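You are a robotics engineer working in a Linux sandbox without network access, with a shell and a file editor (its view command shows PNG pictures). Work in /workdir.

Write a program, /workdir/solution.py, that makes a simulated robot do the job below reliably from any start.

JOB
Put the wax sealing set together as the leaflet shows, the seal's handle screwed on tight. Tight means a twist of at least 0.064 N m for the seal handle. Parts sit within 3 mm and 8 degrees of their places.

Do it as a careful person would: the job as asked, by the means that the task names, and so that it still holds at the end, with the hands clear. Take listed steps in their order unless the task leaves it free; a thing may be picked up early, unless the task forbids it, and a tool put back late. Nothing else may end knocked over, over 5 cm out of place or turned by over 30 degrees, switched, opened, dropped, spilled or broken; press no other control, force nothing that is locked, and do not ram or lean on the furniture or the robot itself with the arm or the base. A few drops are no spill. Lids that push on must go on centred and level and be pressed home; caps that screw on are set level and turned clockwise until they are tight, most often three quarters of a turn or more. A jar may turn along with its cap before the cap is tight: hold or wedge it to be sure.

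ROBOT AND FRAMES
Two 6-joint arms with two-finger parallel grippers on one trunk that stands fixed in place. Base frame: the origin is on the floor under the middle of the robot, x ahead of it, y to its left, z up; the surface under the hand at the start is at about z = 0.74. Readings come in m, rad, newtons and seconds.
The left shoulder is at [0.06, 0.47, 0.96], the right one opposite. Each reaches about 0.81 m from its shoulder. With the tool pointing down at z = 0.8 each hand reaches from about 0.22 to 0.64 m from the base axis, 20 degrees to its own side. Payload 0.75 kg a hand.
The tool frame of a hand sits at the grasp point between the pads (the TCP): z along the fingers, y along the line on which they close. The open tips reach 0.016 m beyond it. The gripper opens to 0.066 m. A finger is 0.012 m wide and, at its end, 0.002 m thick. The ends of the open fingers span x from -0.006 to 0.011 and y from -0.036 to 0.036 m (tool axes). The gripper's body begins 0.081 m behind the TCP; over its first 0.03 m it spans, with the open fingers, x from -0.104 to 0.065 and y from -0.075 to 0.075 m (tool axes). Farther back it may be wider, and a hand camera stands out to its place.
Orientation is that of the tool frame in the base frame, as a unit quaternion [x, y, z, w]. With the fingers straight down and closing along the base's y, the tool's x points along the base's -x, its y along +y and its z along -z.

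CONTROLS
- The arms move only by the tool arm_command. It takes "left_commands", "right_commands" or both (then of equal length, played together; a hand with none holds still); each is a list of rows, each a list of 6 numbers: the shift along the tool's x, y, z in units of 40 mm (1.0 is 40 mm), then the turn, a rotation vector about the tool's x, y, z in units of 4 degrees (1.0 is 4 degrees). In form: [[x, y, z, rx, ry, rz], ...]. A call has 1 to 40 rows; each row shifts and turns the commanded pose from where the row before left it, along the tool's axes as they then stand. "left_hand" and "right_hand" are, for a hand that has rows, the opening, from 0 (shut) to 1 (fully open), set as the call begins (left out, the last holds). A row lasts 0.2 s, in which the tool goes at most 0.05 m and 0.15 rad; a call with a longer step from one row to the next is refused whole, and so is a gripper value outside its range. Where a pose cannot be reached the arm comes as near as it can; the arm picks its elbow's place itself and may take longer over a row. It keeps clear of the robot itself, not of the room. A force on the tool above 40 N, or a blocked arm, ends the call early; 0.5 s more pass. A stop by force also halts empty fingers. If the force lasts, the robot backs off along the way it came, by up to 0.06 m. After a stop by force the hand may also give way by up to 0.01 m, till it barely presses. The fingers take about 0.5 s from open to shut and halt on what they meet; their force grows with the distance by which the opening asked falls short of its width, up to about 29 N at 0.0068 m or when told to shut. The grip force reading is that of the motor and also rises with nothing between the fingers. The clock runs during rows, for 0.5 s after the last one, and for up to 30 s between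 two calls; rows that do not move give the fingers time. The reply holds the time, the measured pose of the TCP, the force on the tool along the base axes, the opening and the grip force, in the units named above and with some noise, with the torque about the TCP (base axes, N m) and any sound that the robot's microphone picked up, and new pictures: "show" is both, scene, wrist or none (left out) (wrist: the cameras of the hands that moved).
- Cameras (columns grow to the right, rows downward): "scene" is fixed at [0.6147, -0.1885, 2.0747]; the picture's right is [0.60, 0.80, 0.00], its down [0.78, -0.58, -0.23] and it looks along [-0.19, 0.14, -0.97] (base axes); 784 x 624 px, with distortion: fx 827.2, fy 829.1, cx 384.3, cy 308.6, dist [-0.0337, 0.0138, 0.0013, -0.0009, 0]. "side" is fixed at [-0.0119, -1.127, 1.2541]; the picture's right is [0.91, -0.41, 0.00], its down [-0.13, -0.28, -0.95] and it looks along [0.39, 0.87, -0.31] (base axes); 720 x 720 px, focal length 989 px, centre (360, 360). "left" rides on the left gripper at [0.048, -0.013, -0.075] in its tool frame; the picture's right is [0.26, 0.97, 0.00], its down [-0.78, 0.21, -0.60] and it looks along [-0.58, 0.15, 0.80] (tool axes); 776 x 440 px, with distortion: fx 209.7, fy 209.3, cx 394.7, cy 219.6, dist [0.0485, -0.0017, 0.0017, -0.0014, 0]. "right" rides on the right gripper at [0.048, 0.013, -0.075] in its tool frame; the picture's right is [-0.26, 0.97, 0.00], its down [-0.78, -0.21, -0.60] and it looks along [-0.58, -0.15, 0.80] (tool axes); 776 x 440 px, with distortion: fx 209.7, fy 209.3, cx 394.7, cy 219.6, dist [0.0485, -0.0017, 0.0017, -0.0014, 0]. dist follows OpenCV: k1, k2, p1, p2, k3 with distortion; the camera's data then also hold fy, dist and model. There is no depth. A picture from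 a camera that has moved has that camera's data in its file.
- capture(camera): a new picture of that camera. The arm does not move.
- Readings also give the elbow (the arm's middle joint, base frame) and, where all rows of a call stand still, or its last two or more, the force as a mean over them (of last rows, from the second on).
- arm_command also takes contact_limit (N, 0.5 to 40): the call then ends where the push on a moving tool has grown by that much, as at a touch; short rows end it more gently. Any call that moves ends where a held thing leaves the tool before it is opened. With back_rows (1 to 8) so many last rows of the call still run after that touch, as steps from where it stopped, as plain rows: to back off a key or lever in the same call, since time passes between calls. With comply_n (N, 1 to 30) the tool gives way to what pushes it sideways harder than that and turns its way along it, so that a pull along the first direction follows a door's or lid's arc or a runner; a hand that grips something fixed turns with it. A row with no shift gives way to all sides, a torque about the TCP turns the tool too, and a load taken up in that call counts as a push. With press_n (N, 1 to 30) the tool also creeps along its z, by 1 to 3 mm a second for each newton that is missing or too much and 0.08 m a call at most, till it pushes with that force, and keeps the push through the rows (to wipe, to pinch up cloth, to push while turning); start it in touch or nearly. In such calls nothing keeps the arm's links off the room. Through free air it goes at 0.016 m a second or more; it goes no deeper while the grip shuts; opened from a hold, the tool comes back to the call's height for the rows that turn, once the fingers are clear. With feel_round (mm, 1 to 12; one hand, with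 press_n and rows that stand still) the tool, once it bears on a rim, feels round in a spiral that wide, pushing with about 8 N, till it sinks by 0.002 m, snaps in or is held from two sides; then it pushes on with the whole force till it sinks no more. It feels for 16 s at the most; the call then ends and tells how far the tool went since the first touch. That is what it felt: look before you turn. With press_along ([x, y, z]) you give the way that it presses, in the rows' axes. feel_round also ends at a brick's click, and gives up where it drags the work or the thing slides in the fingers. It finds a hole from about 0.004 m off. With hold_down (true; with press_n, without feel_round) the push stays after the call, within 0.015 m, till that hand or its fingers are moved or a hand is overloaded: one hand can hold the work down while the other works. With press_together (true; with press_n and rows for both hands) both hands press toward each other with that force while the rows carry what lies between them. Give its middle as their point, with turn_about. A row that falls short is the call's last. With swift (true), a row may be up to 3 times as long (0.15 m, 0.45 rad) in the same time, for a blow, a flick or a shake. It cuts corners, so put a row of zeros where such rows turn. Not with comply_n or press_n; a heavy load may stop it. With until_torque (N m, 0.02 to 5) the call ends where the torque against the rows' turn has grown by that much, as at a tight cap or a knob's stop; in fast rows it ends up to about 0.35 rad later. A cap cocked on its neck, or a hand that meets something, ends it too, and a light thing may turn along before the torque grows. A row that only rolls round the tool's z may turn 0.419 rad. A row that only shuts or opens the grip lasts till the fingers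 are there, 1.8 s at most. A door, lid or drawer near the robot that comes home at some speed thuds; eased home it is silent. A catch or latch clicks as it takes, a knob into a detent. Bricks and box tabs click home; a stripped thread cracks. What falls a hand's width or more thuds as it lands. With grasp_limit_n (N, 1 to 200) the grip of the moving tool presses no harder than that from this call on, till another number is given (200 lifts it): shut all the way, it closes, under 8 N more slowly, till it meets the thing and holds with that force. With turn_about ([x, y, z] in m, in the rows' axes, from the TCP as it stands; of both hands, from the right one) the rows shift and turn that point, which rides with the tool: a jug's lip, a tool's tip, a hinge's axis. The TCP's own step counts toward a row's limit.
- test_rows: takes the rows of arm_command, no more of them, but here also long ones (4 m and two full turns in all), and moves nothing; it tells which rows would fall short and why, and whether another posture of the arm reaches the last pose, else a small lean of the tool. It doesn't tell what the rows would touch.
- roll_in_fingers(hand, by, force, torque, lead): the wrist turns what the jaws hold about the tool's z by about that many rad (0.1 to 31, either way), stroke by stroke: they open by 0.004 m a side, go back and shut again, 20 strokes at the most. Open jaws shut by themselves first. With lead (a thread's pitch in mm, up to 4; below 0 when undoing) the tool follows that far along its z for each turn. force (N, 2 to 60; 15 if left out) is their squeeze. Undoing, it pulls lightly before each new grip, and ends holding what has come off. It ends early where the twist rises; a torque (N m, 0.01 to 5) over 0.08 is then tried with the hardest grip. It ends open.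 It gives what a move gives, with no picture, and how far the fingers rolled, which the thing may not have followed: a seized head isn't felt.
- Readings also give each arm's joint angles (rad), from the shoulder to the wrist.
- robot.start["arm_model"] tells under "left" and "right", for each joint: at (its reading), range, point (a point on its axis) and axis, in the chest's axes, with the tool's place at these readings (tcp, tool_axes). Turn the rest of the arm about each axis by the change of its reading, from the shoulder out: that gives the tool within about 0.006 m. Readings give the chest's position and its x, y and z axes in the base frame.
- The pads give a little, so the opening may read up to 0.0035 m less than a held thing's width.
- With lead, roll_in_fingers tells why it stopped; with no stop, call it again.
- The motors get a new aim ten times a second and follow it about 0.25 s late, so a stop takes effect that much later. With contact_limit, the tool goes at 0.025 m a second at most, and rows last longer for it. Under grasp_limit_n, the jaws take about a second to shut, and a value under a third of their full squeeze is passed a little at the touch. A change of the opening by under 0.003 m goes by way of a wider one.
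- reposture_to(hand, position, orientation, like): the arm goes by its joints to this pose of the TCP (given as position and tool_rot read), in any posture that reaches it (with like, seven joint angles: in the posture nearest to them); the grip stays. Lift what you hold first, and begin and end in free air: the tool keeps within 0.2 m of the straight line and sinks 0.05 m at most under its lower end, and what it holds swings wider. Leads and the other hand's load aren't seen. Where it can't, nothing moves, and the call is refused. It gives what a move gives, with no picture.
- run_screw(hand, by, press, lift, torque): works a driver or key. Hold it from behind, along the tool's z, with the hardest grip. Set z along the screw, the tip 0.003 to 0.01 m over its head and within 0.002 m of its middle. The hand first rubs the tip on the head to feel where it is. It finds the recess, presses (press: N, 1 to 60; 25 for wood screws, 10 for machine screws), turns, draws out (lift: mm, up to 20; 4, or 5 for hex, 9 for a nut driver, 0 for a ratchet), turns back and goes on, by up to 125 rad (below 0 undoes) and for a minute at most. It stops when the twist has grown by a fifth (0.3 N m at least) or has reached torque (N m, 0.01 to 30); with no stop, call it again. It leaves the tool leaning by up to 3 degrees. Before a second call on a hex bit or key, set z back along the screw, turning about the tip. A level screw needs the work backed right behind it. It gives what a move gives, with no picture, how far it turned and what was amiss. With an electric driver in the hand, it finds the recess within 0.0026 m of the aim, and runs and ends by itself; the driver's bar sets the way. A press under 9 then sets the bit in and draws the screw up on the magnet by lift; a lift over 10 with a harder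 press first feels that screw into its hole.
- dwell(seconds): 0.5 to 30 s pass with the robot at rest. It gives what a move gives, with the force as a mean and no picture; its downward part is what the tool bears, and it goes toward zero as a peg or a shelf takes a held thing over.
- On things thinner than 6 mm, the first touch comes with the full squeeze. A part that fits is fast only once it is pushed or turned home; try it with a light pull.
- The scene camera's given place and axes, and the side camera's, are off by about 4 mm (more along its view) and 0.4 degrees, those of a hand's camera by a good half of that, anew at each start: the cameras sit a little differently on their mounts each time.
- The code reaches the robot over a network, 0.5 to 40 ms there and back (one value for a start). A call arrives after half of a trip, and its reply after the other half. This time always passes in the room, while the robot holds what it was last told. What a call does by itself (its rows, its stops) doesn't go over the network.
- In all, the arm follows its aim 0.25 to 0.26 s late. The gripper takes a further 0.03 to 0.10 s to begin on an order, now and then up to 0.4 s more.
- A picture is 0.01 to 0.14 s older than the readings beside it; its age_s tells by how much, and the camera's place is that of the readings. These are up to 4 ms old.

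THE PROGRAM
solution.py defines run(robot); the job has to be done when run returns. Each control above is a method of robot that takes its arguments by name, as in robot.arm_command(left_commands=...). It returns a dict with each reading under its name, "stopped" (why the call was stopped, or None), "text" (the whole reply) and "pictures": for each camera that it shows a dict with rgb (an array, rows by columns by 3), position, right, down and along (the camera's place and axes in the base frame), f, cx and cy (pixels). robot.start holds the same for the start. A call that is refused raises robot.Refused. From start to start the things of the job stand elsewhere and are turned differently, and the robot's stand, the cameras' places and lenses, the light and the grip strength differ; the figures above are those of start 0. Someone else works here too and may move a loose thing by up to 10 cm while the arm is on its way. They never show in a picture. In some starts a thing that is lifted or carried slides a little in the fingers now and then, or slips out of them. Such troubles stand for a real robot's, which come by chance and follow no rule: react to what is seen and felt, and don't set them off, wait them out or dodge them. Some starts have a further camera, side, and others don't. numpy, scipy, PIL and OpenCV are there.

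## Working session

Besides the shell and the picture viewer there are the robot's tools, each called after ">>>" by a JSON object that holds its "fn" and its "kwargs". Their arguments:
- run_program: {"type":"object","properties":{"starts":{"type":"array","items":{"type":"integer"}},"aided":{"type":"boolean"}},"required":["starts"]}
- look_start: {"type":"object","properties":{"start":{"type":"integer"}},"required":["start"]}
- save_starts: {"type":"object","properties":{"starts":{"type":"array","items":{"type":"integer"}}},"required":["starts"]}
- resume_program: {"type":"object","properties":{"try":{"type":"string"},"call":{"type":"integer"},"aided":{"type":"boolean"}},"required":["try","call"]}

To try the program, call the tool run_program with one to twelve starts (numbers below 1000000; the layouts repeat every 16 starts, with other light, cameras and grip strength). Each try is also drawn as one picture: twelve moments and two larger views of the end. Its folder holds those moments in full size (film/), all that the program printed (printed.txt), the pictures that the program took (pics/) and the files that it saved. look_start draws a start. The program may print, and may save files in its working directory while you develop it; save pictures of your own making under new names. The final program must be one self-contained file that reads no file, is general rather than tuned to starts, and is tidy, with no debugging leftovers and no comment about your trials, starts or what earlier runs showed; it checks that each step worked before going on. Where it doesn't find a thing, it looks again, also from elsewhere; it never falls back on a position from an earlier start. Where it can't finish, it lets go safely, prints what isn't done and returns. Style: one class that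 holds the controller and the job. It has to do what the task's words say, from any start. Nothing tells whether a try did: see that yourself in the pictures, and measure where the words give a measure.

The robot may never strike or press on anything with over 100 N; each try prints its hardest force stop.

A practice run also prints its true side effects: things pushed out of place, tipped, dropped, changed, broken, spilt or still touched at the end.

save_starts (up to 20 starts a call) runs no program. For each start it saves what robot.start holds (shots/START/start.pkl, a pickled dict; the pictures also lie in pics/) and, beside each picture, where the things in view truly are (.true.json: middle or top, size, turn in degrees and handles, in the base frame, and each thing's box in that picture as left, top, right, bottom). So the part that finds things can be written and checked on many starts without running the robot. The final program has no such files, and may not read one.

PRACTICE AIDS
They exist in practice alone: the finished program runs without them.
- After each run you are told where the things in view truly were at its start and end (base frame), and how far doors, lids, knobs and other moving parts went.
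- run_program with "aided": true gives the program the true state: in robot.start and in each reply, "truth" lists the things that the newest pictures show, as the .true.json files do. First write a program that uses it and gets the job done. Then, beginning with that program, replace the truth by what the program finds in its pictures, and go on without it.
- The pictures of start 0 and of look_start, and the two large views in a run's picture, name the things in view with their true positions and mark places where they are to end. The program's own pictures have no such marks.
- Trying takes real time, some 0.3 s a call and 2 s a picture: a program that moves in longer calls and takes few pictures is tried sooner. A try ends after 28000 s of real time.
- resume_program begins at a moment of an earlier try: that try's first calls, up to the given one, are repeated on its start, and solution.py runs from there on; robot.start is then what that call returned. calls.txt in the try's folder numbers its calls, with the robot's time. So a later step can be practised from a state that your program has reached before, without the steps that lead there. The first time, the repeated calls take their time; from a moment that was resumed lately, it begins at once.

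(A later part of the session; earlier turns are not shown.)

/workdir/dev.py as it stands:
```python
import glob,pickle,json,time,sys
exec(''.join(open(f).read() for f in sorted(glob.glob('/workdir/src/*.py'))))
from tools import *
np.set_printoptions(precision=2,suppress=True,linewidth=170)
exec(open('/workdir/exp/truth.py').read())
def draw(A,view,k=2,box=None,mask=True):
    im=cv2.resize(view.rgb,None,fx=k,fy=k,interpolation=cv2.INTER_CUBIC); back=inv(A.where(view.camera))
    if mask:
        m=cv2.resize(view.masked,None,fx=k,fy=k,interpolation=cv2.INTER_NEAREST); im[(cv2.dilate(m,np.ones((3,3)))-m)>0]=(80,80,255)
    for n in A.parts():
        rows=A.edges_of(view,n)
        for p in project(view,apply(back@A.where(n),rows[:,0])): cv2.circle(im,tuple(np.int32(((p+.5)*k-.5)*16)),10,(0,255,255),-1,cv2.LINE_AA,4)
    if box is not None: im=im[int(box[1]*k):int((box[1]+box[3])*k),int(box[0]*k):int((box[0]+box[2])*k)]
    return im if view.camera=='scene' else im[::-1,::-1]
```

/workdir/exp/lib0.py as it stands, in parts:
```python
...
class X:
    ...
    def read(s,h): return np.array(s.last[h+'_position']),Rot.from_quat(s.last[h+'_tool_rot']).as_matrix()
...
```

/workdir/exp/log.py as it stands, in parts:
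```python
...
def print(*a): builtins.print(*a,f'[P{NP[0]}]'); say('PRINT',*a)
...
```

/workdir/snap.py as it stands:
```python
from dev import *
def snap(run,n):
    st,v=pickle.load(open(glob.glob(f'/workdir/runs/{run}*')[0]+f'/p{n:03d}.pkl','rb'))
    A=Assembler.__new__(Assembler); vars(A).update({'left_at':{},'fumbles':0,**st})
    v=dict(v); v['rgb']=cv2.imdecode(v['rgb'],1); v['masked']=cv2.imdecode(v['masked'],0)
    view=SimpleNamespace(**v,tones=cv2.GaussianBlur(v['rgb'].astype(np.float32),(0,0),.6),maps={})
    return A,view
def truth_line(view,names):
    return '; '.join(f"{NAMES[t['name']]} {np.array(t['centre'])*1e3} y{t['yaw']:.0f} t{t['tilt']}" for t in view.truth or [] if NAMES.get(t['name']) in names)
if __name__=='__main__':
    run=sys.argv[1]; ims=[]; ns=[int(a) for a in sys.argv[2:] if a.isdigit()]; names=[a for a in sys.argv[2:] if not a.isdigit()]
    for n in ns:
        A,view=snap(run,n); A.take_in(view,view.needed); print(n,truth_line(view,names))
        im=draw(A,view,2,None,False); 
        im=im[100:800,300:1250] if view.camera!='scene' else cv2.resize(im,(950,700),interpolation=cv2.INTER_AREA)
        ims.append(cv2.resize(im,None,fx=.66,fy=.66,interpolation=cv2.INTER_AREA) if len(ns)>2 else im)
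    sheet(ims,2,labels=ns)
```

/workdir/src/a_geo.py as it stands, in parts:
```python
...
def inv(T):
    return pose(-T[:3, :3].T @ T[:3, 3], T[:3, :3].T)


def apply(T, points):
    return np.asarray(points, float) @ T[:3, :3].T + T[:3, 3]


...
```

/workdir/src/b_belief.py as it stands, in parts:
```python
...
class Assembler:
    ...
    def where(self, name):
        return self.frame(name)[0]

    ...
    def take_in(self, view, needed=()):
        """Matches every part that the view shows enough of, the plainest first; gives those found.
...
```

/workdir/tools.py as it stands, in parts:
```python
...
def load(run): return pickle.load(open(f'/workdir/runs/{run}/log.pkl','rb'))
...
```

```bash
cd /workdir; awk '/^>fit ring/{f=1} f{print} /P68 /{exit}' runs/027_start77/log.txt | grep -v "travel\|<grip" | cut -c1-170 | head -190
```

```text
>fit ring  #222 t297/388
 plan ring cost=3.625 hand=right grasp=[-23.1  20.7  19.6]/-150/135 width=0.025 end=1 turn=[0. 0. 0.]/0/0
 >plan_stopover ring [ 550.2 -152.3  739.8]/29/0  #222 t297/388
 <plan_stopover cost=2.839 hand=right grasp=[ -6.3 -28.8  21. ]/165/175 width=0.025 end=1 turn=[0. 0. 0.]/0/0 place=[ 540. -165.  740.]/50/0
 >take ring cost=2.839 hand=right grasp=[ -6.3 -28.8  21. ]/165/175 width=0.025 end=1 turn=[0. 0. 0.]/0/0 place=[ 540. -165.  740.]/50/0  #222 t297/390
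  P42 #229 rin/247:3 rin/247:2+12+3+16 boa/63:100(3mm) hea/26:92(3mm)
PRINT Step failed: not where it should be: ring
>recover  #229 t324/408
 >grip left 0.0391  #229 t324/408
 >survey  #231 t329/411
  P43 #235 boa/245:93 spo/167:98 rac/164:99 rin/128:4 han/69:87 pil1/54:72 pil2/54:98 pil3/54:89 tea/53:118 hea/47:96
  spot ring (None, '[ 604.1 -208.8  740. ] ax[ 0. -0.] yaw33.7')
>fit ring  #235 t341/423
 plan ring cost=3.054 hand=right grasp=[-23.1  20.7  19.6]/-150/135 width=0.025 end=1 turn=[0. 0. 0.]/0/0
 >plan_stopover ring [ 604.1 -208.8  740. ]/34/0  #235 t341/423
 <plan_stopover cost=2.948 hand=right grasp=[-19.9  21.8  21. ]/-135/175 width=0.025 end=0 turn=[0. 0. 0.]/0/0 place=[ 525. -150.  740.]/-24/0
 >take ring cost=3.054 hand=right grasp=[-23.1  20.7  19.6]/-150/135 width=0.025 end=1 turn=[0. 0. 0.]/0/0  #235 t341/425
  P44 #240 rin/586:98 rac/109:97(3mm) boa/105:71 spo/81:90 hea/58:83 pil1/38:87
  P45 #243 rin/498:97 spo/84:77 rac/66:91 hea/51:80 boa/41:88
  P46 #246 rin/434:95 spo/76:71 rac/44:89 boa/39:95 hea/34:94
  >settle right [ 575.1 -203.4  759.6]/-117/135 across=0.8 height=1.3 #246 t363/445
   c [-0.8 -0.1 -3.4] went [ 0.3  0.6 -1.3] F [-5.9 -3.   4.2]
   c [-1.  -0.5 -2.5] went [-1.1 -0.1 -3.8] F [-8.6 -0.9  3.8]
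  <settle True
  >grip right 0  #248 t365/446
  P47 #252 rin/356:94(4mm) rac/107:88 spo/85:82 hea/53:83 boa/22:100
    held ring [ 10.2 -28.7  17.3] ax[-40.2   0. ] yaw-135.0 on board [227.1  20.3   7.9] ax[0.  0.6] yaw117.9 w 0.0252
 <take True
 plan ring cost=1.458 hand=right grasp=[-20.6  20.5  19.5]/-145/135 width=0.0252 end=1 turn=[0. 0. 0.]/0/0
 >put ring board [-36.   0.  56.]/120/0  #252 t369/451
  P48 #257 rin/378:94 boa/128:91 pil3/131:82 rac/84:48 han/70:96 pil2/54:93 tea/46:95 pil1/21:95
    held ring [ 10.4 -28.6  17.2] ax[-40.1   0. ] yaw-134.5 on board [-34.4   1.8  79.5] ax[-0.  -0.4] yaw118.9 w 0.0252
  P49 #260 rin/382:92 boa/244:98 pil3/134:83 rac/101:78 han/56:95 tea/46:106 pil2/36:86
    held ring [ 10.4 -28.6  17.2] ax[-40.   0.] yaw-134.5 on board [-35.1  -0.9  69.7] ax[-0.   0.5] yaw119.9 w 0.0252
  >settle right [554.6  59.3 825.6]/-114/136 [ 10.4 -28.6  17.2] 0.6  #260 t381/466
   c [ 0.8  0.5 -2.6] went [ 0.5  0.8 -2.2] F [-16.6 -13.4   3.1]
  <settle True
  P50 #263 rin/382:92 boa/244:98 pil3/126:86 rac/101:99 han/53:98 tea/45:108 pil2/36:94
    held ring [ 10.4 -28.6  17.2] ax[-40.   0.] yaw-134.5 on board [-35.3   0.6  67.2] ax[-0.1 -0.1] yaw120.1 w 0.0252
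  >sink right [554.7  59.3 815.6]/-114/136 [ 10.4 -28.6  17.2] 0.007 0.6  #263 t383/470
   c [-0.2  0.4 -2.2] went [0.  0.5 0.2] F [-5.2 -4.7  2.3]
   c [-0.3  0.1 -2.2] went [-0.7 -0.2 -3.8] F [-13.5 -11.4   2.8]
   c [ 0.2  0.2 -2.2] went [ 0.2  0.3 -2.2] F [-9.9 -9.   2.2]
   c [ 0.  -0.  -2.2] went [ 0.2  0.6 -2. ] F [-10.8 -11.7   3.4]
   c [-0.1 -0.4 -2.2] went [ 1.3  0.2 -0.6] F [ 0.  -0.1  2. ]
   c [-1.  -0.5 -2.2] went [-1.6 -0.1 -2.9] F [-10.9  -8.2   2.6]
   c [ 0.1 -0.4 -2.2] went [ 0.1 -0.2 -0.1] F [-15.  -12.9   4.7]
   c [ 0.  -0.3 -2.2] went [0.1 0.1 0. ] F [-8.7 -9.   5.2]
  P51 #273 rin/382:95 boa/250:93 rac/113:99 pil3/90:83 tea/56:114 pil2/48:92 han/46:96
    held ring [ 10.4 -28.6  17.2] ax[-40.   0.] yaw-134.6 on board [-36.    0.7  56. ] ax[-0.1  0.1] yaw120.1 w 0.0252
  >grip right 0.0392  #274 t391/482
  P52 #278 rin/522:92 boa/214:99 rac/100:99 pil3/80:79 han/48:92 tea/23:109
     ring on board [-36.    0.7  56.1] ax[-0.1  0. ] yaw119.9 
>fit spoon  #278 t395/488
 plan spoon cost=1.57 hand=right grasp=[66.4 -0.  15.7]/-0/155 width=0.0114 end=0 turn=[0. 0. 0.]/0/0
 >take spoon cost=1.57 hand=right grasp=[66.4 -0.  15.7]/-0/155 width=0.0114 end=0 turn=[0. 0. 0.]/0/0  #278 t395/488
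  P53 #283 spo/226:90 rac/148:97 rin/83:89 boa/78:96 hea/69:90 han/35:97 pil3/25:76
  P54 #286 spo/402:87+88 rac/105:94 hea/62:92 han/34:100
  P55 #289 spo/399:86 rac/107:98 hea/65:89 han/33:94
  >settle right [ 462.2 -191.4  763.6]/-86/149 across=0.8 height=1.3 #289 t412/506
   c [ 1.4  0.6 -2.4] went [-0.9  0.1 -4.1] F [-8.8 -4.5  3.5]
   c [2.  0.5 0.5] went [2.6 0.7 0.4] F [-7.1 -3.6  2.3]
  <settle True
  >grip right 0  #291 t413/507
  P56 #295 spo/198:88+88(3mm) han/34:94 rac/33:94
    held spoon [-55.4  -0.3  44. ] ax[-24.7  -0.9] yaw0.6 on board [ 136.5 -123.3   35.6] ax[5.8 2.8] yaw4.6 w 0.0102
 <take True
 plan spoon cost=0.5917 hand=right grasp=[69.   0.1 15.9]/1/154 width=0.0102 end=0 turn=[0. 0. 0.]/0/0
 >put spoon board [-36.    0.   67.5]/-35/0  #295 t417/514
  P57 #300 boa/310:100 spo/192:89+83 rac/122:99 rin/77:91 han/37:95 pil3/21:81
    held spoon [-54.7  -0.1  43.9] ax[-25.3  -0.7] yaw0.6 on board [-35.1   0.4  95.9] ax[-0.5  0.2] yaw-35.2 w 0.0102
  P58 #303 boa/315:99 spo/191:83+84 rac/185:99 rin/53:92 han/35:97 pil3/21:95 tea/20:94
    held spoon [-54.9  -0.1  44. ] ax[-25.5  -1.1] yaw0.7 on board [-35.9   0.9  88.7] ax[-0.1  0.4] yaw-35.1 w 0.0102
  >settle right [543.3  -4.1 837.5]/-124/154 [-54.9  -0.1  44. ] 0.6  #303 t430/531
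   c [-0.6  0.  -4.4] went [-0.1 -0.3 -5.9] F [16.8 14.1 -2.1]
   c [-0.5  0.3 -0.2] went [-1.4 -0.1 -3.1] F [17.2 14.9 -2.4]
   c [0.4 0.3 1.9] went [1.3 0.6 6.2] F [-6.2 -5.6 -4. ]
   c [-0.5 -0.1 -2.4] went [-0.7  0.5 -3.7] F [17.1 14.6 -2.2]
   c [ 0.  -0.4  0.2] went [-0.4 -0.1 -0.4] F [16.8 14.7 -2.4]
   c [ 0.3 -0.4  0.4] went [-0.4 -1.3 -2.3] F [17.2 16.  -1.9]
   c [0.6 0.5 2. ] went [-0.3 -0.1  1. ] F [-4.  -3.1 -4.6]
   c [0.8 0.6 1.4] went [2.5 1.3 5.4] F [14.3 12.6 -1.6]
  <settle False
  P59 #313 boa/314:98 spo/190:80+83 rac/182:99 rin/47:94 han/35:94 pil3/22:64 tea/21:107
    held spoon [-54.9  -0.1  44. ] ax[-25.5  -1.2] yaw0.7 on board [-36.2   2.2  86.2] ax[ 0.1 -0.1] yaw-35.3 w 0.0102
  >sink right [543.3  -4.1 825. ]/-124/154 [-54.9  -0.1  44. ] 0.012 0.6  #313 t437/541
   c [-1.5 -0.2 -2.2] went [-0.9  0.4 -0.6] F [ 7.3  5.7 -2.2]
   c [-0.9 -0.4 -1.6] went [-2.6 -2.1 -5.9] F [ 0.7  0.5 -4.1]
   c [ 0.9  1.  -2.2] went [0.4 2.6 1.4] F [-12.   -8.9   1.2]
   c [ 0.6 -0.8  0. ] went [ 1.  -1.2 -1.4] F [-16.5 -14.9  -0.6]
   c [-0.1  0.  -2.2] went [ 0.2 -0.3 -2. ] F [-11.4  -9.2   1.3]
   c [-0.2  0.2 -2.2] went [ 0.3  0.8 -1.8] F [5.  3.7 2.4]
   c [-0.4 -0.3 -2.2] went [-1.4 -1.  -3.8] F [-14.8 -12.5  -0.3]
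   c [ 0.6  0.3 -2.2] went [1.8 0.7 0.8] F [5.3 4.3 1.9]
   c [-0.6 -0.2 -2.2] went [-0.5  0.3 -2.8] F [5.4 5.6 2.8]
   c [-0.3 -0.4 -2.2] went [ 0.2  0.1 -0.9] F [4.6 3.5 2.2]
   c [-0.5 -0.5 -2.2] went [-0.8 -0.3 -2.2] F [6.9 5.2 3.2]
  P60 #326 boa/318:96 rac/197:99 spo/179:59 spo/179:55+85(7mmW) rin/22:64 han/21:95
    held spoon [-59.1  -0.2  38.4] ax[-18.5   0.1] yaw0.1 on board [-36.6   0.9  73.9] ax[ 5.6 -5.4] yaw-34.3 w 0.0102
  P61 #329 boa/268:97 spo/212:54 spo/212:57+83(7mmW) rac/163:99 rin/25:84
    held spoon [-62.4  -0.4  32.3] ax[-11.    0.3] yaw0.3 on board [-23.5 -12.8  84.1] ax[ 5.3 -3.5] yaw-35.2 w 0.0102
  >settle right [543.8  -2.8 842.2]/-125/169 [-62.4  -0.4  32.3] 0.6  #329 t450/566
   c [ 9.   8.7 -1.2] went [ 6.5  6.9 -5.4] F [-14.6 -13.5   0.5]
   c [4.5 3.8 2.6] went [  3.5   2.2 -10.5] F [8.  7.5 1.5]
   c [ 2.   2.3 10. ] went [ 4.7  4.4 32.3] F [-9.6 -9.5  3.7]
   c [ -1.2  -0.8 -12.6] went [-2.5 -0.7 -9.9] F [-13.7 -12.7   3.1]
   c [ 0.5 -0.3 -5.6] went [ -1.6  -1.1 -12. ] F [-12.  -10.3   2.6]
   c [1.6 0.5 2.8] went [ 3.5  1.6 18.4] F [-15.4 -12.7   5.3]
   c [ -0.8  -0.6 -10.1] went [ -2.8  -3.1 -25.6] F [1.5 1.1 3.7]
   c [1.1 1.5 7.8] went [-2.3 -1.4 -3.6] F [-12.4 -11.1   2.1]
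  <settle False
  P62 #339 boa/298:96 rac/224:100 spo/213:51 spo/213:51+91(13mmW) rin/24:83
    held spoon [-63.9  -0.2  19.9] ax[-1.2  4. ] yaw0.1 on board [-29.6  -5.5  80.6] ax[ 11. -14.] yaw-35.5 w 0.0107
  >sink right [546.8  -0.7 828.6]/-125/176 [-63.9  -0.2  19.9] 0.012 0.6  #339 t459/581
   c [3.9 4.4 0. ] went [ -4.2  -1.  -17.9] F [5.2 4.9 2.3]
  P63 #342 rac/220:98 boa/190:95 spo/189:51 spo/189:42+68+70+80(24mmW) hea/29:86
    held spoon [-60.5  -0.7  -4.2] ax[22.2  3.2] yaw-0.0 on board [-17.5 -16.5  78.3] ax[ 27.8 -24. ] yaw-36.1 w 0.0108
  P64 #345 spo/264:64 spo/264:65+69+74(6mmW) boa/61:72 boa/61:72+75 pil3/26:81 tea/24:115
    held spoon [-59.   -1.   -9.7] ax[25.8  0.8] yaw0.6 on board [  82.  -114.8   76.6] ax[3.4 0.8] yaw-36.5 w 0.0108
  >settle right [550.5   5.5 840.5]/-124/153 [-59.   -1.   -9.7] 0.6  #345 t469/600
   c [81.  82.   4.2] went [ 56.3  60.  -16.1] F [17.6 15.5 -3.8]
   c [41.6 40.  15.4] went [18.5 19.   3.6] F [-10.8 -10.5   4.9]
   c [28.6 26.7 12.9] went [11.1 10.6  1. ] F [-6.5 -6.2  3.3]
   c [20.9 19.2 12.2] went [ 4.   3.1 -0.9] F [-0.6  0.8  3.8]
   c [18.1 17.  12.8] went [-0.2 -0.1 -3.8] F [-2.2 -2.7  2.8]
   c [18.2 17.1 15.5] went [-0.6  0.6  0.7] F [2.7 2.3 2.5]
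   c [18.6 16.7 15. ] went [-0.1  0.  -0.2] F [3.1 2.5 3.4]
   c [18.7 16.7 15.2] went [-0.4  0.2 -0.1] F [-3.1 -4.   3.2]
  <settle False
  P65 #355 spo/248:45 spo/248:45+71(7mmW) boa/153:87+95(2mmW) rac/147:99 hea/75:83 rin/98:31 pil3/20:50
    held spoon [-61.7  -0.5  -2.8] ax[17.4  2.9] yaw0.5 on board [-14.6 -24.7  55.9] ax[ 19.3 -23.3] yaw-31.6 w 0.0108
  >sink right [552.4   2.3 826.2]/-123/162 [-61.7  -0.5  -2.8] 0.012 0.6  #355 t477/617
  P66 #357 spo/211:77+81 boa/153:97 rac/145:100 rin/99:25 hea/75:77 pil3/20:60
    held spoon [-61.6  -0.3  -2.5] ax[17.8  4.1] yaw-0.0 on board [-14.8 -25.2  55.7] ax[ 18.8 -24.4] yaw-31.0 w 0.0108
  TEXT right hand out of reach, approached as far as the arm can: row 1 (row 1: joint 2 at its end (1 is at the shoulder); short by 0.012 m and 0.035 rad)
  >grip right 0.0248  #358 t480/622
  P67 #362 spo/201:37 spo/201:34+38+37+39 boa/175:95 rac/154:99 rin/85:32 pil3/35:37 hea/20:70
     spoon on board [-35.9   0.3  67.5] ax[ 0.1 -0. ] yaw-31.0 
PRINT Step failed: not where it should be: spoon
>recover  #362 t485/630
 >grip left 0.0529  #362 t485/630
 >grip right 0.0387  #363 t488/631
 >survey  #365 t490/633
  P68 #371 boa/178:88 rin/139:35 spo/131:47 hea/59:97 rac/47:15 pil2/26:8
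```

```bash
cd /workdir; export OMP_NUM_THREADS=1; cat > t34.py <<'E'
import re,glob,pickle,numpy as np,sys
np.set_printoptions(precision=2,suppress=True,linewidth=200)
D=[];S=[]
for d in sorted(sum((glob.glob(f'runs/{a}_*') for a in sys.argv[1:]),[])):
    try: R={c:(h,aim,q) for c,h,aim,q,rep in pickle.load(open(d+'/log.pkl','rb'))}
    except Exception: continue
    mode=None
    for l in open(d+'/log.txt'):
        s=l.strip()
        if s.startswith('>settle'): c=int(re.search(r'#(\d+)',s)[1]); mode=1; n=0; c0=c
        elif s.startswith('>sink'): mode=None
        elif s.startswith('<settle') and n: S.append((R[c0+1][2][2],n,'True' in s)); mode=None
        elif s.startswith('c [') and mode:
            c+=1; n+=1
            v=[np.array(x.split(),float) for x in re.findall(r'\[([^\]]*)\]',s)]
            if c in R: D.append((R[c][2][2],R[c][2][1],*(v[1]-v[0]),*v[0]))
D=np.array(D);S=np.array(S,float)
for lo,hi in zip([0,.5,.55,.6,.65,.7,.75,.8,.9,1,1.2,1.5],[.5,.55,.6,.65,.7,.75,.8,.9,1,1.2,1.5,3]):
    m=(D[:,0]>=lo)&(D[:,0]<hi); k=(S[:,0]>=lo)&(S[:,0]<hi)
    if m.sum(): print(lo,hi,m.sum(),'xy',np.percentile(np.hypot(D[m,2],D[m,3]),[50,90,99]),'z',np.percentile(abs(D[m,4]),[50,90,99]),'settles',k.sum(),'steps %.1f ok %.2f'%(S[k,1].mean(),S[k,2].mean()) if k.sum() else '')
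E
python t34.py 023 024 025 026 027; python - <<'E'
import pickle
s=pickle.load(open('/workdir/shots/0/start.pkl','rb')) if __import__('os').path.exists('/workdir/shots/0/start.pkl') else None
print([j.get('range') for j in s['arm_model']['left']['joints']] if s and 'joints' in s['arm_model']['left'] else s['arm_model']['left'])
print({k:v for k,v in s.items() if 'joint' in k})
E
```

```text
0 0.5 97 xy [ 2.33 23.51 31.27] z [ 4.2  15.54 28.72] settles 11 steps 7.5 ok 0.09
0.5 0.55 16 xy [ 0.81 17.52 32.98] z [ 1.25 11.75 22.34] settles 6 steps 6.7 ok 0.33
0.55 0.6 60 xy [0.71 1.51 2.05] z [1.25 2.92 5.28] settles 14 steps 3.5 ok 0.86
0.6 0.65 85 xy [0.85 1.66 2.25] z [1.3  3.6  6.76] settles 19 steps 4.5 ok 0.74
0.65 0.7 111 xy [0.71 1.48 2.17] z [1.2  2.5  4.09] settles 27 steps 4.3 ok 0.81
0.7 0.75 235 xy [0.78 1.71 2.41] z [0.9 3.  5.4] settles 64 steps 3.4 ok 0.86
0.75 0.8 483 xy [0.73 1.53 2.2 ] z [0.8  2.48 5.07] settles 191 steps 2.6 ok 0.93
0.8 0.9 507 xy [0.78 1.57 2.57] z [1.   2.4  4.29] settles 169 steps 2.9 ok 0.91
0.9 1 294 xy [0.78 1.69 2.81] z [0.9 2.1 3.4] settles 74 steps 4.1 ok 0.77
1 1.2 302 xy [0.72 1.61 2.4 ] z [0.8  2.09 3.2 ] settles 92 steps 3.2 ok 0.91
1.2 1.5 386 xy [0.81 1.53 2.49] z [0.7  1.7  2.71] settles 114 steps 3.4 ok 0.87
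1.5 3 671 xy [0.73 1.64 2.55] z [0.6  1.5  2.66] settles 208 steps 3.2 ok 0.91
{'at': [0.89431, 0.24278, 0.0, 1.44967, -0.00052, 1.46346, 0.89396], 'range': [[-3.05433, 3.05433], [-1.81514, 1.22173], [0.0, 0.0], [0.03491, 3.10669], [-3.05433, 3.05433], [-1.8326, 2.19911], [-3.05433, 3.05433]], 'point': [[0.06, 0.47, -0.048], [0.06, 0.47, 0.0], [0.06, 0.47, 0.0], [0.1413, 0.3687, 0.2769], [0.2656, 0.2139, 0.2526], [0.3278, 0.1365, 0.2404], [0.3268, 0.1377, 0.1357]], 'axis': [[0.0, 0.0, -1.0], [0.7798, 0.626, 0.0], [0.0, 0.0, 0.0], [0.7798, 0.626, 0.0], [-0.6214, 0.774, 0.1215], [0.7799, 0.626, 0.0005], [0.0087, -0.0117, 0.9999]], 'slides': [False, False, False, False, False, False, False], 'tcp': [0.3261, 0.1388, 0.0407], 'tool_axes': [[-1.0, -0.0003, 0.0079], [-0.0002, 0.9999, 0.0117], [-0.0079, 0.0117, -0.9999]]}
{'left_joint angles': [0.894, 0.243, 0.0, 1.45, 0.0, 1.464, 0.894], 'right_joint angles': [0.716, 0.162, 0.0, 1.532, 0.002, 1.461, 0.714]}
```

```bash
cd /workdir; export OMP_NUM_THREADS=1 OPENBLAS_NUM_THREADS=1; python snap.py 027_start77 58 59 60 61 spoon ring board; python - <<'E'
import pickle,numpy as np
np.set_printoptions(precision=3,suppress=True,linewidth=200)
R=pickle.load(open('runs/027_start77/log.pkl','rb'))
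for c,h,aim,q,rep in R:
    if 311<=c<=330: print(c,h,q,aim-q,rep[h+'_position'],rep[h+'_contact_force'],rep[h+'_grip_width'],rep[h+'_grasp_force'])
E
```

```text
58 board [584.  17. 747.] y-91 t0; ring [585.  53. 801.] y-90 t0; spoon [564.  22. 824.] y-125 t2
59 board [584.  17. 747.] y-91 t0; ring [585.  53. 801.] y-90 t0; spoon [566.  22. 821.] y-125 t2
60 board [584.  17. 747.] y-91 t0; ring [585.  53. 803.] y-90 t3; spoon [564.  22. 805.] y-125 t8
61 board [585.  17. 747.] y-90 t0; ring [585.  53. 801.] y-91 t0; spoon [548.   8. 818.] y-125 t5
311 right [ 0.725  1.025  0.688  0.147  0.97  -0.279] [-0.003 -0.035  0.014  0.003 -0.015 -0.007] [0.5475, -0.0054, 0.8451] [14.3, 12.6, -1.6] 0.0102 27.9
314 right [ 0.725  1.023  0.692  0.148  0.965 -0.283] [-0.    -0.034  0.017  0.002 -0.011 -0.006] [0.5476, -0.0054, 0.8449] [7.3, 5.7, -2.2] 0.0102 28.4
315 right [ 0.726  1.022  0.707  0.147  0.964 -0.284] [-0.    -0.033  0.006  0.003 -0.007 -0.005] [0.5452, -0.0073, 0.8399] [0.7, 0.5, -4.1] 0.0102 28.4
316 right [ 0.726  1.023  0.707  0.157  0.953 -0.288] [-0.     0.007  0.001 -0.005 -0.008 -0.001] [0.5457, -0.005, 0.8406] [-12.0, -8.9, 1.2] 0.0102 28.0
317 right [ 0.725  1.026  0.704  0.151  0.956 -0.28 ] [-0.004  0.003  0.005 -0.003 -0.008 -0.006] [0.5463, -0.0059, 0.8394] [-16.5, -14.9, -0.6] 0.0102 28.5
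318 right [ 0.724  1.033  0.695  0.153  0.962 -0.283] [-0.002  0.     0.018 -0.006 -0.02  -0.007] [0.5466, -0.0062, 0.8377] [-11.4, -9.2, 1.3] 0.0102 27.9
319 right [ 0.725  1.033  0.705  0.152  0.946 -0.291] [ 0.001  0.003  0.01  -0.005 -0.007 -0.   ] [0.5472, -0.0057, 0.8355] [5.0, 3.7, 2.4] 0.0102 28.8
320 right [ 0.725  1.036  0.707  0.152  0.949 -0.293] [ 0.001  0.001  0.011 -0.006 -0.014  0.006] [0.546, -0.0066, 0.8323] [-14.8, -12.5, -0.3] 0.0102 28.1
321 right [ 0.725  1.038  0.704  0.151  0.943 -0.285] [ 0.001  0.003  0.016 -0.005 -0.014  0.001] [0.5473, -0.0057, 0.8326] [5.3, 4.3, 1.9] 0.0102 28.2
322 right [ 0.726  1.038  0.714  0.151  0.931 -0.285] [ 0.     0.004  0.009 -0.005 -0.004 -0.001] [0.5469, -0.0055, 0.8297] [5.4, 5.6, 2.8] 0.0102 28.4
323 right [ 0.726  1.039  0.717  0.151  0.926 -0.286] [ 0.     0.005  0.01  -0.005 -0.003 -0.001] [0.5471, -0.0054, 0.8287] [4.6, 3.5, 2.2] 0.0102 28.5
324 right [ 0.727  1.038  0.725  0.151  0.92  -0.285] [-0.     0.007  0.003 -0.006  0.001 -0.002] [0.5463, -0.0057, 0.8266] [6.9, 5.2, 3.2] 0.0102 27.7
327 right [ 0.729  1.105  0.508  0.124  1.231 -0.239] [ 0.001 -0.056  0.023 -0.006 -0.017  0.001] [0.5315, -0.0173, 0.8395] [0.1, -1.7, -4.6] 0.0102 28.1
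330 right [ 0.736  1.143  0.458  0.109  1.209 -0.226] [ 0.001  0.024 -0.035 -0.007  0.015  0.003] [0.5377, -0.0104, 0.8333] [-14.6, -13.5, 0.5] 0.0102 28.3
```

View /workdir/v/a.png

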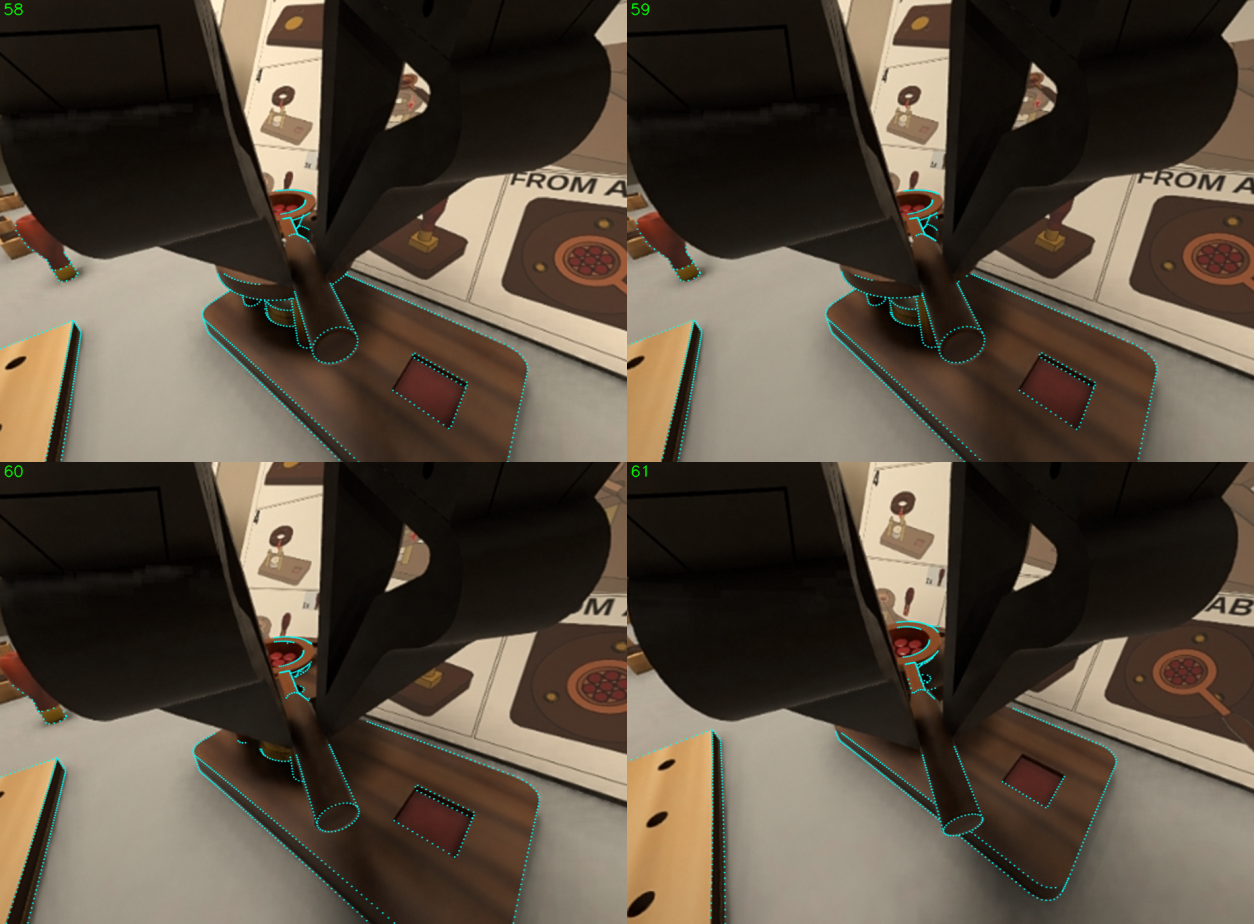

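```bash
cd /workdir; export OMP_NUM_THREADS=1 OPENBLAS_NUM_THREADS=1; cat > t35.py <<'E'
from snap import *
import re
for d in sorted(sum((glob.glob(f'runs/{a}_*') for a in sys.argv[1:]),[])):
    L=open(d+'/log.txt').read().split('\n'); out=[]
    i=next((k for k,l in enumerate(L) if l.strip().startswith('>put spoon board')),None)
    if i is None: continue
    j=next(k for k in range(i,len(L)) if L[k].strip().startswith('>sink'))
    n=int(re.search(r'P(\d+) ',[l for l in L[:j] if l.strip().startswith('P')][-1])[1])
    for m in (n,n+1):
        A,view=snap(d[5:],m); A.take_in(view,view.needed)
        T=inv(A.where('board'))@A.where('spoon'); t={x['name']:x for x in view.truth}
        if 'melting spoon' not in t: continue
        out.append('belief h %5.1f bowl %5.1f pitch %5.1f true h %3.0f tilt %2.0f ring %s'%(apply(T,[.0395,0,0])[2]*1e3-67.5,T[2,3]*1e3-67.5,np.degrees(T[2,0]),t['melting spoon']['centre'][2]*1e3-805,t['melting spoon']['tilt'],t.get('stove ring',{}).get('tilt')))
    print(d[5:],' | '.join(out))
E
python t35.py 025 027; awk '/^>fit handle/{f=1} f{print} /P90 /{c++} c&&/recover/{exit}' runs/027_start63/log.txt | grep -v "travel\|<grip" | cut -c1-190 | head -90
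```

```text
025_start36 belief h  15.0 bowl  14.8 pitch   0.4 true h  16 tilt  1 ring 0 | belief h   1.7 bowl   3.9 pitch  -3.2 true h   2 tilt  4 ring 0
025_start37 belief h  17.1 bowl  16.9 pitch   0.2 true h  17 tilt  1 ring 0 | belief h  -1.2 bowl   0.4 pitch  -2.4 true h   0 tilt  1 ring 1
025_start38 belief h  14.4 bowl  14.3 pitch   0.1 true h  14 tilt  1 ring 0 | belief h  -0.4 bowl   3.2 pitch  -5.3 true h   0 tilt  5 ring 3
025_start39 belief h  15.3 bowl  15.4 pitch  -0.1 true h  17 tilt  3 ring 0 | belief h  -1.6 bowl  -0.7 pitch  -1.3 true h   0 tilt  1 ring 0
025_start40 belief h  14.5 bowl  14.5 pitch  -0.0 true h  16 tilt  1 ring 0 | belief h  -0.9 bowl  -0.4 pitch  -0.8 true h   0 tilt  0 ring 0
025_start41 belief h  16.2 bowl  16.1 pitch   0.1 true h  16 tilt  1 ring 0 | belief h  -1.0 bowl   2.1 pitch  -4.4 true h  -1 tilt  4 ring 4
025_start42 belief h  14.1 bowl  14.4 pitch  -0.4 true h  14 tilt  0 ring 0 | belief h  -0.0 bowl   0.8 pitch  -1.2 true h   0 tilt  1 ring 1
025_start43 belief h  15.6 bowl  15.8 pitch  -0.3 true h  15 tilt  1 ring 0 | belief h  -0.8 bowl   0.4 pitch  -1.7 true h   0 tilt  2 ring 2
025_start44 belief h  13.7 bowl  13.5 pitch   0.3 true h  13 tilt  0 ring 0 | belief h   0.6 bowl   0.8 pitch  -0.2 true h   0 tilt  0 ring 0
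025_start45 belief h  13.9 bowl  13.8 pitch   0.2 true h  13 tilt  2 ring 0 | belief h   0.9 bowl   1.0 pitch  -0.1 true h   0 tilt  2 ring 0
025_start46 belief h  14.0 bowl  13.8 pitch   0.4 true h  13 tilt  1 ring 0 | belief h   0.9 bowl   1.4 pitch  -0.7 true h   0 tilt  1 ring 0
025_start47 belief h  10.7 bowl  10.3 pitch   0.6 true h  11 tilt  1 ring 0 | belief h  -0.8 bowl  -0.0 pitch  -1.1 true h   0 tilt  0 ring 0
027_start60 belief h  14.0 bowl  13.9 pitch   0.1 true h  13 tilt  3 ring 0 | belief h   1.4 bowl   1.3 pitch   0.1 true h   1 tilt  3 ring 0
027_start61 belief h  14.2 bowl  14.1 pitch   0.2 true h  14 tilt  1 ring 0 | belief h   0.8 bowl   0.8 pitch  -0.0 true h   0 tilt  1 ring 0
027_start63 belief h  15.0 bowl  14.8 pitch   0.3 true h  15 tilt  1 ring 0 | belief h  -0.6 bowl  -0.3 pitch  -0.4 true h   0 tilt  0 ring 0
027_start64 belief h  14.1 bowl  13.9 pitch   0.2 true h  14 tilt  1 ring 0 | belief h  -0.8 bowl  -0.3 pitch  -0.6 true h   0 tilt  0 ring 0
027_start65 belief h  15.6 bowl  15.5 pitch   0.2 true h  16 tilt  0 ring 0 | belief h   0.4 bowl   0.7 pitch  -0.5 true h   1 tilt  0 ring 0
027_start66 belief h  15.4 bowl  15.1 pitch   0.4 true h  16 tilt  1 ring 0 | belief h   0.0 bowl   0.1 pitch  -0.1 true h   1 tilt  1 ring 0
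027_start67 belief h  13.6 bowl  13.7 pitch  -0.1 true h  14 tilt  2 ring 0 | belief h   2.6 bowl   2.6 pitch  -0.0 true h   3 tilt  2 ring 0
027_start68 belief h  16.0 bowl  15.8 pitch   0.2 true h  16 tilt  1 ring 0 | belief h  -0.4 bowl   0.3 pitch  -1.0 true h   0 tilt  1 ring 0
027_start69 belief h  14.1 bowl  13.5 pitch   0.9 true h  14 tilt  2 ring 0 | belief h   1.1 bowl   0.8 pitch   0.3 true h   1 tilt  1 ring 0
027_start77 belief h  18.6 bowl  18.7 pitch  -0.2 true h  16 tilt  2 ring 0 | belief h   1.1 bowl   6.4 pitch  -7.7 true h   0 tilt  8 ring 3
027_start78 belief h  13.9 bowl  13.9 pitch   0.1 true h  13 tilt  1 ring 0 | belief h   0.8 bowl   0.9 pitch  -0.2 true h   0 tilt  1 ring 1
>fit handle  #410 t568/716
 plan handle cost=0.03621 hand=right grasp=[ 1.  1. 60.]/-135/175 width=0.0235 end=5 turn=[0. 0. 0.]/0/0
 >take handle cost=0.03621 hand=right grasp=[ 1.  1. 60.]/-135/175 width=0.0235 end=5 turn=[0. 0. 0.]/0/0  #410 t568/716
  P78 #415 boa/145:98 han/81:93 rin/54:96 hea/51:82 rac/27:100
  P79 #418 han/113:86+84 boa/94:99 rac/45:36 hea/34:79
  P80 #421 han/230:96 boa/98:99 hea/38:82
  >settle right [ 421.  -234.5  800. ]/-142/175 across=0.8 height=1.3 #421 t583/734
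   c [ 0.1  0.4 -2.6] went [ 0.   0.6 -1.6] F [0.7 0.4 3.3]
   c [ 0.1  0.  -1.5] went [ 0.2  0.2 -1.7] F [0.8 0.3 4.1]
  <settle True
  >grip right 0  #423 t585/736
  P81 #427 han/164:96 rac/85:98 boa/42:98
    held handle [ 6.3  0.5 60.2] ax[-4.9 -0.5] yaw-135.2 on board [ 165.1 -106.6   18.9] ax[0.2 0.2] yaw76.9 w 0.0222
 <take True
 plan handle cost=0.0225 hand=right grasp=[ 0.7  0.8 60.6]/-135/175 width=0.0222 end=5 turn=[0. 0. 0.]/0/0
 >put handle board [54.   0.  27.3]/75/0  #427 t589/742
  P82 #431 boa/179:88+89 han/159:90+89 spo/157:79 rin/97:95 hea/72:71 rac/69:100 pil3/25:88
    held handle [ 6.3  0.6 60.2] ax[-4.9 -0.6] yaw-135.2 on board [56.1  1.5 49.1] ax[-0.   0.2] yaw75.1 w 0.0222
  P83 #434 spo/265:76 boa/180:98 han/159:89+89 rin/93:94 hea/71:76 rac/56:98 pil3/26:92
    held handle [ 6.3  0.6 60.1] ax[-4.9 -0.6] yaw-135.1 on board [54.   1.2 42.2] ax[0.2 0. ] yaw75.0 w 0.0222
  >settle right [ 514.5 -113.3  834.7]/-144/175 [ 6.3  0.6 60.1] 0.6  #434 t599/762
   c [-0.7 -0.1 -5.7] went [ 0.1  1.3 -5.2] F [3.2 1.6 3.6]
   c [-0.8 -1.  -2.1] went [-0.4 -0.9 -2.5] F [3.4 1.9 3.1]
   c [-0.5 -0.3 -0.4] went [-2.3 -1.7 -2.8] F [-12.3  -9.9   0.3]
   c [1.1 0.8 1.6] went [ 0.   0.  -0.1] F [-7.5 -5.7  3.1]
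   c [1.1 0.8 1.6] went [2.1 1.8 0.1] F [1.4 1.4 3.1]
   c [-0.4 -0.5  1.6] went [ 0.  -0.  -0.2] F [-4.2 -4.1  0.7]
   c [-0.4 -0.5  1.7] went [-2.1 -1.7  0.4] F [-12.5  -9.2  -0.9]
   c [1.1 0.7 1.4] went [ 0.4  0.3 -0. ] F [-2.9 -2.1  1.4]
  <settle False
  P84 #444 spo/212:80 han/159:86+85 boa/176:97 rin/83:90 hea/62:89 rac/57:100 pil3/27:93
    held handle [ 6.3  0.5 60.2] ax[-4.9 -0.5] yaw-135.2 on board [54.8 -0.7 31.8] ax[-0.3  0.3] yaw74.9 w 0.0222
  >sink right [ 514.5 -113.2  828.1]/-144/175 [ 6.3  0.5 60.2] 0.0037 0.6  #444 t606/774
   c [0.5 0.6 0. ] went [ 0.3  0.4 -0.4] F [-8.8 -5.9  0.6]
   c [0.3 0.4 0. ] went [0.6 0.8 0.2] F [2.7 1.2 1.8]
   c [-0.1 -0.1 -2.2] went [ 0.5  0.1 -0.7] F [1.1 1.4 3.4]
   c [-0.4 -0.2  0. ] went [-0.9 -0.5 -1.7] F [5.6 3.9 1.4]
   c [ 0.2  0.1 -2.2] went [ 0.2  0.1 -0.5] F [-3.3 -2.1  1.9]
   c [ 0.   0.  -2.2] went [ 0.3  0.2 -0.6] F [-3.1 -2.7  2. ]
   c [-0.2 -0.1 -2.2] went [ 0.5  0.2 -0.6] F [4.1 3.6 8.5]
   c [-0.5 -0.2 -2.2] went [ 0.8  0.9 -0.3] F [-3.2 -2.7  9.4]
   c [-1.1 -0.8 -2.2] went [-0.1  0.   0.1] F [-0.1  0.   8.5]
  P85 #455 spo/188:76 han/159:86+84 boa/155:95 rin/84:90 hea/63:71 rac/34:100 pil3/28:86
    held handle [ 7.1  0.3 60.5] ax[-6.2 -0.3] yaw-134.1 on board [53.9  0.7 27.3] ax[-0.7  0.8] yaw74.2 w 0.0222
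  >grip right 0.0362  #456 t616/796
  P86 #460 boa/177:92 spo/151:83 han/115:73 han/115:76+77 rin/90:93 rac/72:100 hea/59:68 pil3/25:92
     handle on board [54.3  0.2 28. ] ax[ 0.  -0.1] yaw74.5 board [508.  -60.1 740.3] ax[-0.1 -0. ] yaw-84.0
>screw  #460 t620/802
 >plan_strokes  #460 t620/802
 <plan_strokes right,[-0.  0. 60.]/180/180,..37
 P87 #465 boa/191:91 spo/144:84 rac/117:99 rin/117:97 han/78:76+79 hea/54:87 pil3/41:93
    handle on board [54.2  0.7 27.3] ax[-0.1 -0.1] yaw74.8 board [508.  -60.2 740.3] ax[-0.1 -0. ] yaw-84.0
 P88 #468 han/228:78+81 boa/194:88+87 rac/159:98 spo/140:79 rin/113:96 hea/52:77 pil3/33:94
    handle on board [54.3  0.7 27.4] ax[-0.1 -0.1] yaw69.6 board [508.  -60.2 740.3] ax[-0.1 -0. ] yaw-84.0
 >settle right [ 514.3 -114.1  827.6]/-52/180 [0. 0. 8.] across=1 height=3 turn=2 #468 t634/817
  c [ 0.1  0.1 -3.4] went [-0.4 -0.2 -5.6] F [4.9 4.8 2.5]
 <settle True
 >stroke right 36 3  #469 t635/819
  >grip right 0  #469 t635/819
  s [-0.1  1.1  2.8 -0.2 -0.2 -0.5] Fz 5.2 Tz -8 w 0.0224
  s [ 0.2  1.2  2.9 -0.1 -0.3 -0.2] Fz 4.2 Tz -14 w 0.0224
  s [ 0.4  1.   2.7  0.  -0.2  0. ] Fz 5.0 Tz -18 w 0.0224
  s [ 1.1  0.4  2.6  0.3 -0.   0. ] Fz -3.2 Tz -13 w 0.0224
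  s [ 1.   0.2  2.3 -0.  -0.2 -0.2] Fz -2.9 Tz -27 w 0.0224
  s [ 0.1 -0.2 -0.6 -0.  -0.1 -0. ] Fz -3.3 Tz -4 w 0.0224
  s [-1.3 -1.  -1.3 -0.1  0.3  0.1] Fz 0.9 Tz -37 w 0.0224
  s [-0.1 -1.2 -1.2 -0.1  0.2  0. ] Fz -1.7 Tz -46 w 0.0224
  s [ 0.4 -1.  -1.  -0.  -0.1 -0.2] Fz 9.1 Tz -37 w 0.0224
  s [ 0.1 -1.4 -0.9 -0.2 -0.1  0. ] Fz 3.0 Tz -22 w 0.0224
  s [ 0.2 -0.1 -1.1 -0.1  0.2  0.2] Fz -1.9 Tz -8 w 0.0224
  s [-0.6  0.2 -1.   0.1  0.1 -0.4] Fz 8.8 Tz -11 w 0.0224
  >grip right 0.04  #483 t654/857
 <stroke False
 P89 #487 han/229:82+84(4mm) boa/179:96 rac/156:97 spo/141:77 rin/113:97 hea/48:52 pil3/27:78
    handle on board [55.2  1.4 29.5] ax[-0.1 -0.1] yaw69.7 board [508.1 -60.2 740.3] ax[-0.1 -0. ] yaw-83.8
 >settle right [ 515.4 -114.9  829.8]/-52/180 [0. 0. 8.] across=1 height=3 turn=2 #487 t664/867
  c [ 0.7 -0.9  1.2] went [ 1.4 -0.9 -0.8] F [0.6 0.6 1.5]
 <settle True
 >stroke right 36 3  #488 t665/868
  >grip right 0  #488 t665/868
  s [ 1.2  1.1  0.3  0.2 -0.3 -0.1] Fz 5.0 Tz -36 w 0.0224
  s [ 1.4  0.9  0.3  0.2 -0.2 -0. ] Fz 3.4 Tz -36 w 0.0224
  s [ 1.   0.9 -0.1  0.1 -0.3  0.1] Fz -0.7 Tz 18 w 0.0224
  s [ 0.3  0.2  0.5 -0.  -0.1 -0.2] Fz 8.5 Tz -59 w 0.0224
  s [-1.2 -0.1  0.5  0.1  0.3  0.2] Fz -2.3 Tz -9 w 0.0224
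  s [-0.8  0.4  0.1  0.1  0.1 -0. ] Fz -2.7 Tz -6 w 0.0224
  s [ 0.3 -0.2  0.2  0.  -0.3 -0.1] Fz 6.5 Tz -48 w 0.0224
  s [ 0.2 -0.7  0.2 -0.  -0.4  0. ] Fz 9.7 Tz -34 w 0.0224
  s [-0.2 -0.8  0.3 -0.   0.4  0. ] Fz 11.0 Tz 19 w 0.0224
  s [ 0.1 -0.4  0.5 -0.1 -0.1 -0.2] Fz 11.3 Tz -27 w 0.0223
```

```bash
cd /workdir; export OMP_NUM_THREADS=1 OPENBLAS_NUM_THREADS=1; awk '/P90 #/{f=1} f{print} /P100 /{exit}' runs/027_start63/log.txt | grep -v "travel\|<grip\| c \[" | cut -c1-190 | head -50;  python snap.py 027_start63 86 88 89 90 head handle board
```

```text
 P90 #506 han/230:84+84(3mm) boa/199:95 rac/154:98 spo/145:79 rin/114:98 hea/47:51 pil3/28:89
    handle on board [56.4 -0.4 30.3] ax[-0.1 -0.1] yaw69.4 board [508.1 -60.1 740.3] ax[-0.1 -0. ] yaw-84.0
PRINT Step failed: the seal has left its place
>recover  #506 t694/914
 >grip left 0.0326  #506 t694/914
 >grip right 0.054  #507 t696/915
 >survey  #509 t699/917
  P91 #514 boa/147:95 spo/130:95 rac/122:89 rin/83:81 han/30:80 hea/25:76
>fit handle  #514 t712/927
 plan handle cost=0.04787 hand=right grasp=[ 1.  1. 60.]/-135/175 width=0.0235 end=5 turn=[0. 0. 0.]/0/0
 >take handle cost=0.04787 hand=right grasp=[ 1.  1. 60.]/-135/175 width=0.0235 end=5 turn=[0. 0. 0.]/0/0  #514 t712/927
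  P92 #518 spo/166:75 boa/146:90 rin/117:91 han/81:86+91 hea/51:67 pil3/23:91
     handle on board [56.5 -0.6 30.2] ax[-0.  -0.1] yaw69.3 board [508.4 -60.  740.3] ax[-0.1 -0. ] yaw-83.9
  P93 #521 boa/176:97 spo/167:87 han/117:69 han/117:69+70+74+69 rin/113:95 hea/57:60 pil3/24:96
     handle on board [56.5 -0.7 30.3] ax[-0. -0.] yaw69.3 board [508.4 -60.  740.3] ax[-0.1 -0. ] yaw-83.9
  P94 #524 han/232:78 spo/220:82 boa/165:94 rin/69:91 hea/49:35 pil3/22:91
  >settle right [ 514.7 -115.7  830.6]/-150/175 across=0.8 height=1.3 #524 t730/944
  <settle True
  >grip right 0  #528 t733/946
  P95 #532 spo/242:81 han/158:86+75 boa/147:92 rin/101:89 hea/38:29 pil3/26:96
    held handle [ 6.1  0.8 58.8] ax[-4.9 -1. ] yaw-134.5 on board [60.2 -4.9 35.3] ax[-0.5  1.1] yaw68.9 w 0.0221
 <take True
 plan handle cost=0.03073 hand=right grasp=[ 0.5  1.  59.1]/-135/175 width=0.0221 end=5 turn=[0. 0. 0.]/0/0
 >put handle board [54.   0.  27.3]/75/0  #532 t738/953
  P96 #536 boa/181:96 spo/158:85 han/155:92 rin/97:95 hea/80:50 rac/72:100 pil3/25:88
    held handle [ 6.1  0.7 58.9] ax[-5. -1.] yaw-134.6 on board [55.2  0.7 53. ] ax[-0.2  0.1] yaw74.7 w 0.0221
  P97 #539 spo/251:77 boa/160:96 han/156:93 rin/87:92 hea/59:47 rac/53:100 pil3/26:92
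    held handle [ 6.1  0.7 59. ] ax[-5.1 -0.9] yaw-134.5 on board [52.1  1.9 40.6] ax[ 0.3 -0.2] yaw75.1 w 0.0221
  >settle right [ 514.7 -113.1  833.5]/-143/175 [ 6.1  0.7 59. ] 0.6  #539 t744/962
  <settle True
  P98 #544 spo/201:78 boa/176:89+89 han/158:91 rin/79:89 rac/65:100 hea/51:35 pil3/27:93
    held handle [ 6.1  0.7 59. ] ax[-5.1 -0.9] yaw-134.4 on board [54.8 -0.5 32.9] ax[-0.1  0.3] yaw75.1 w 0.0221
  >sink right [ 514.7 -113.1  826.8]/-143/175 [ 6.1  0.7 59. ] 0.0037 0.6  #544 t748/967
  P99 #560 spo/185:81 boa/177:90 han/160:89+88 rin/79:92 hea/51:29 rac/44:100 pil3/28:82
    held handle [ 6.7  0.5 59.1] ax[-6.  -0.6] yaw-134.2 on board [54.4  0.8 30.4] ax[-0.5  0.4] yaw74.7 w 0.0224
  P100 #563 spo/217:79 boa/177:90+89 han/162:93 rin/80:90 rac/68:97 hea/51:39 pil3/27:96
86 board [506. -60. 747.] y-84 t0; head [ 512. -113.  761.] y-84 t0; handle [ 512. -113.  801.] y19 t0
88 board [506. -60. 747.] y-84 t0; head [ 512. -113.  761.] y-84 t0; handle [ 512. -113.  801.] y19 t0
89 board [506. -60. 747.] y-84 t0; head [ 514. -115.  765.] y-110 t0; handle [ 514. -115.  804.] y-160 t0
90 board [506. -60. 747.] y-84 t0; head [ 512. -116.  765.] y-143 t0; handle [ 512. -116.  804.] y21 t0
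```

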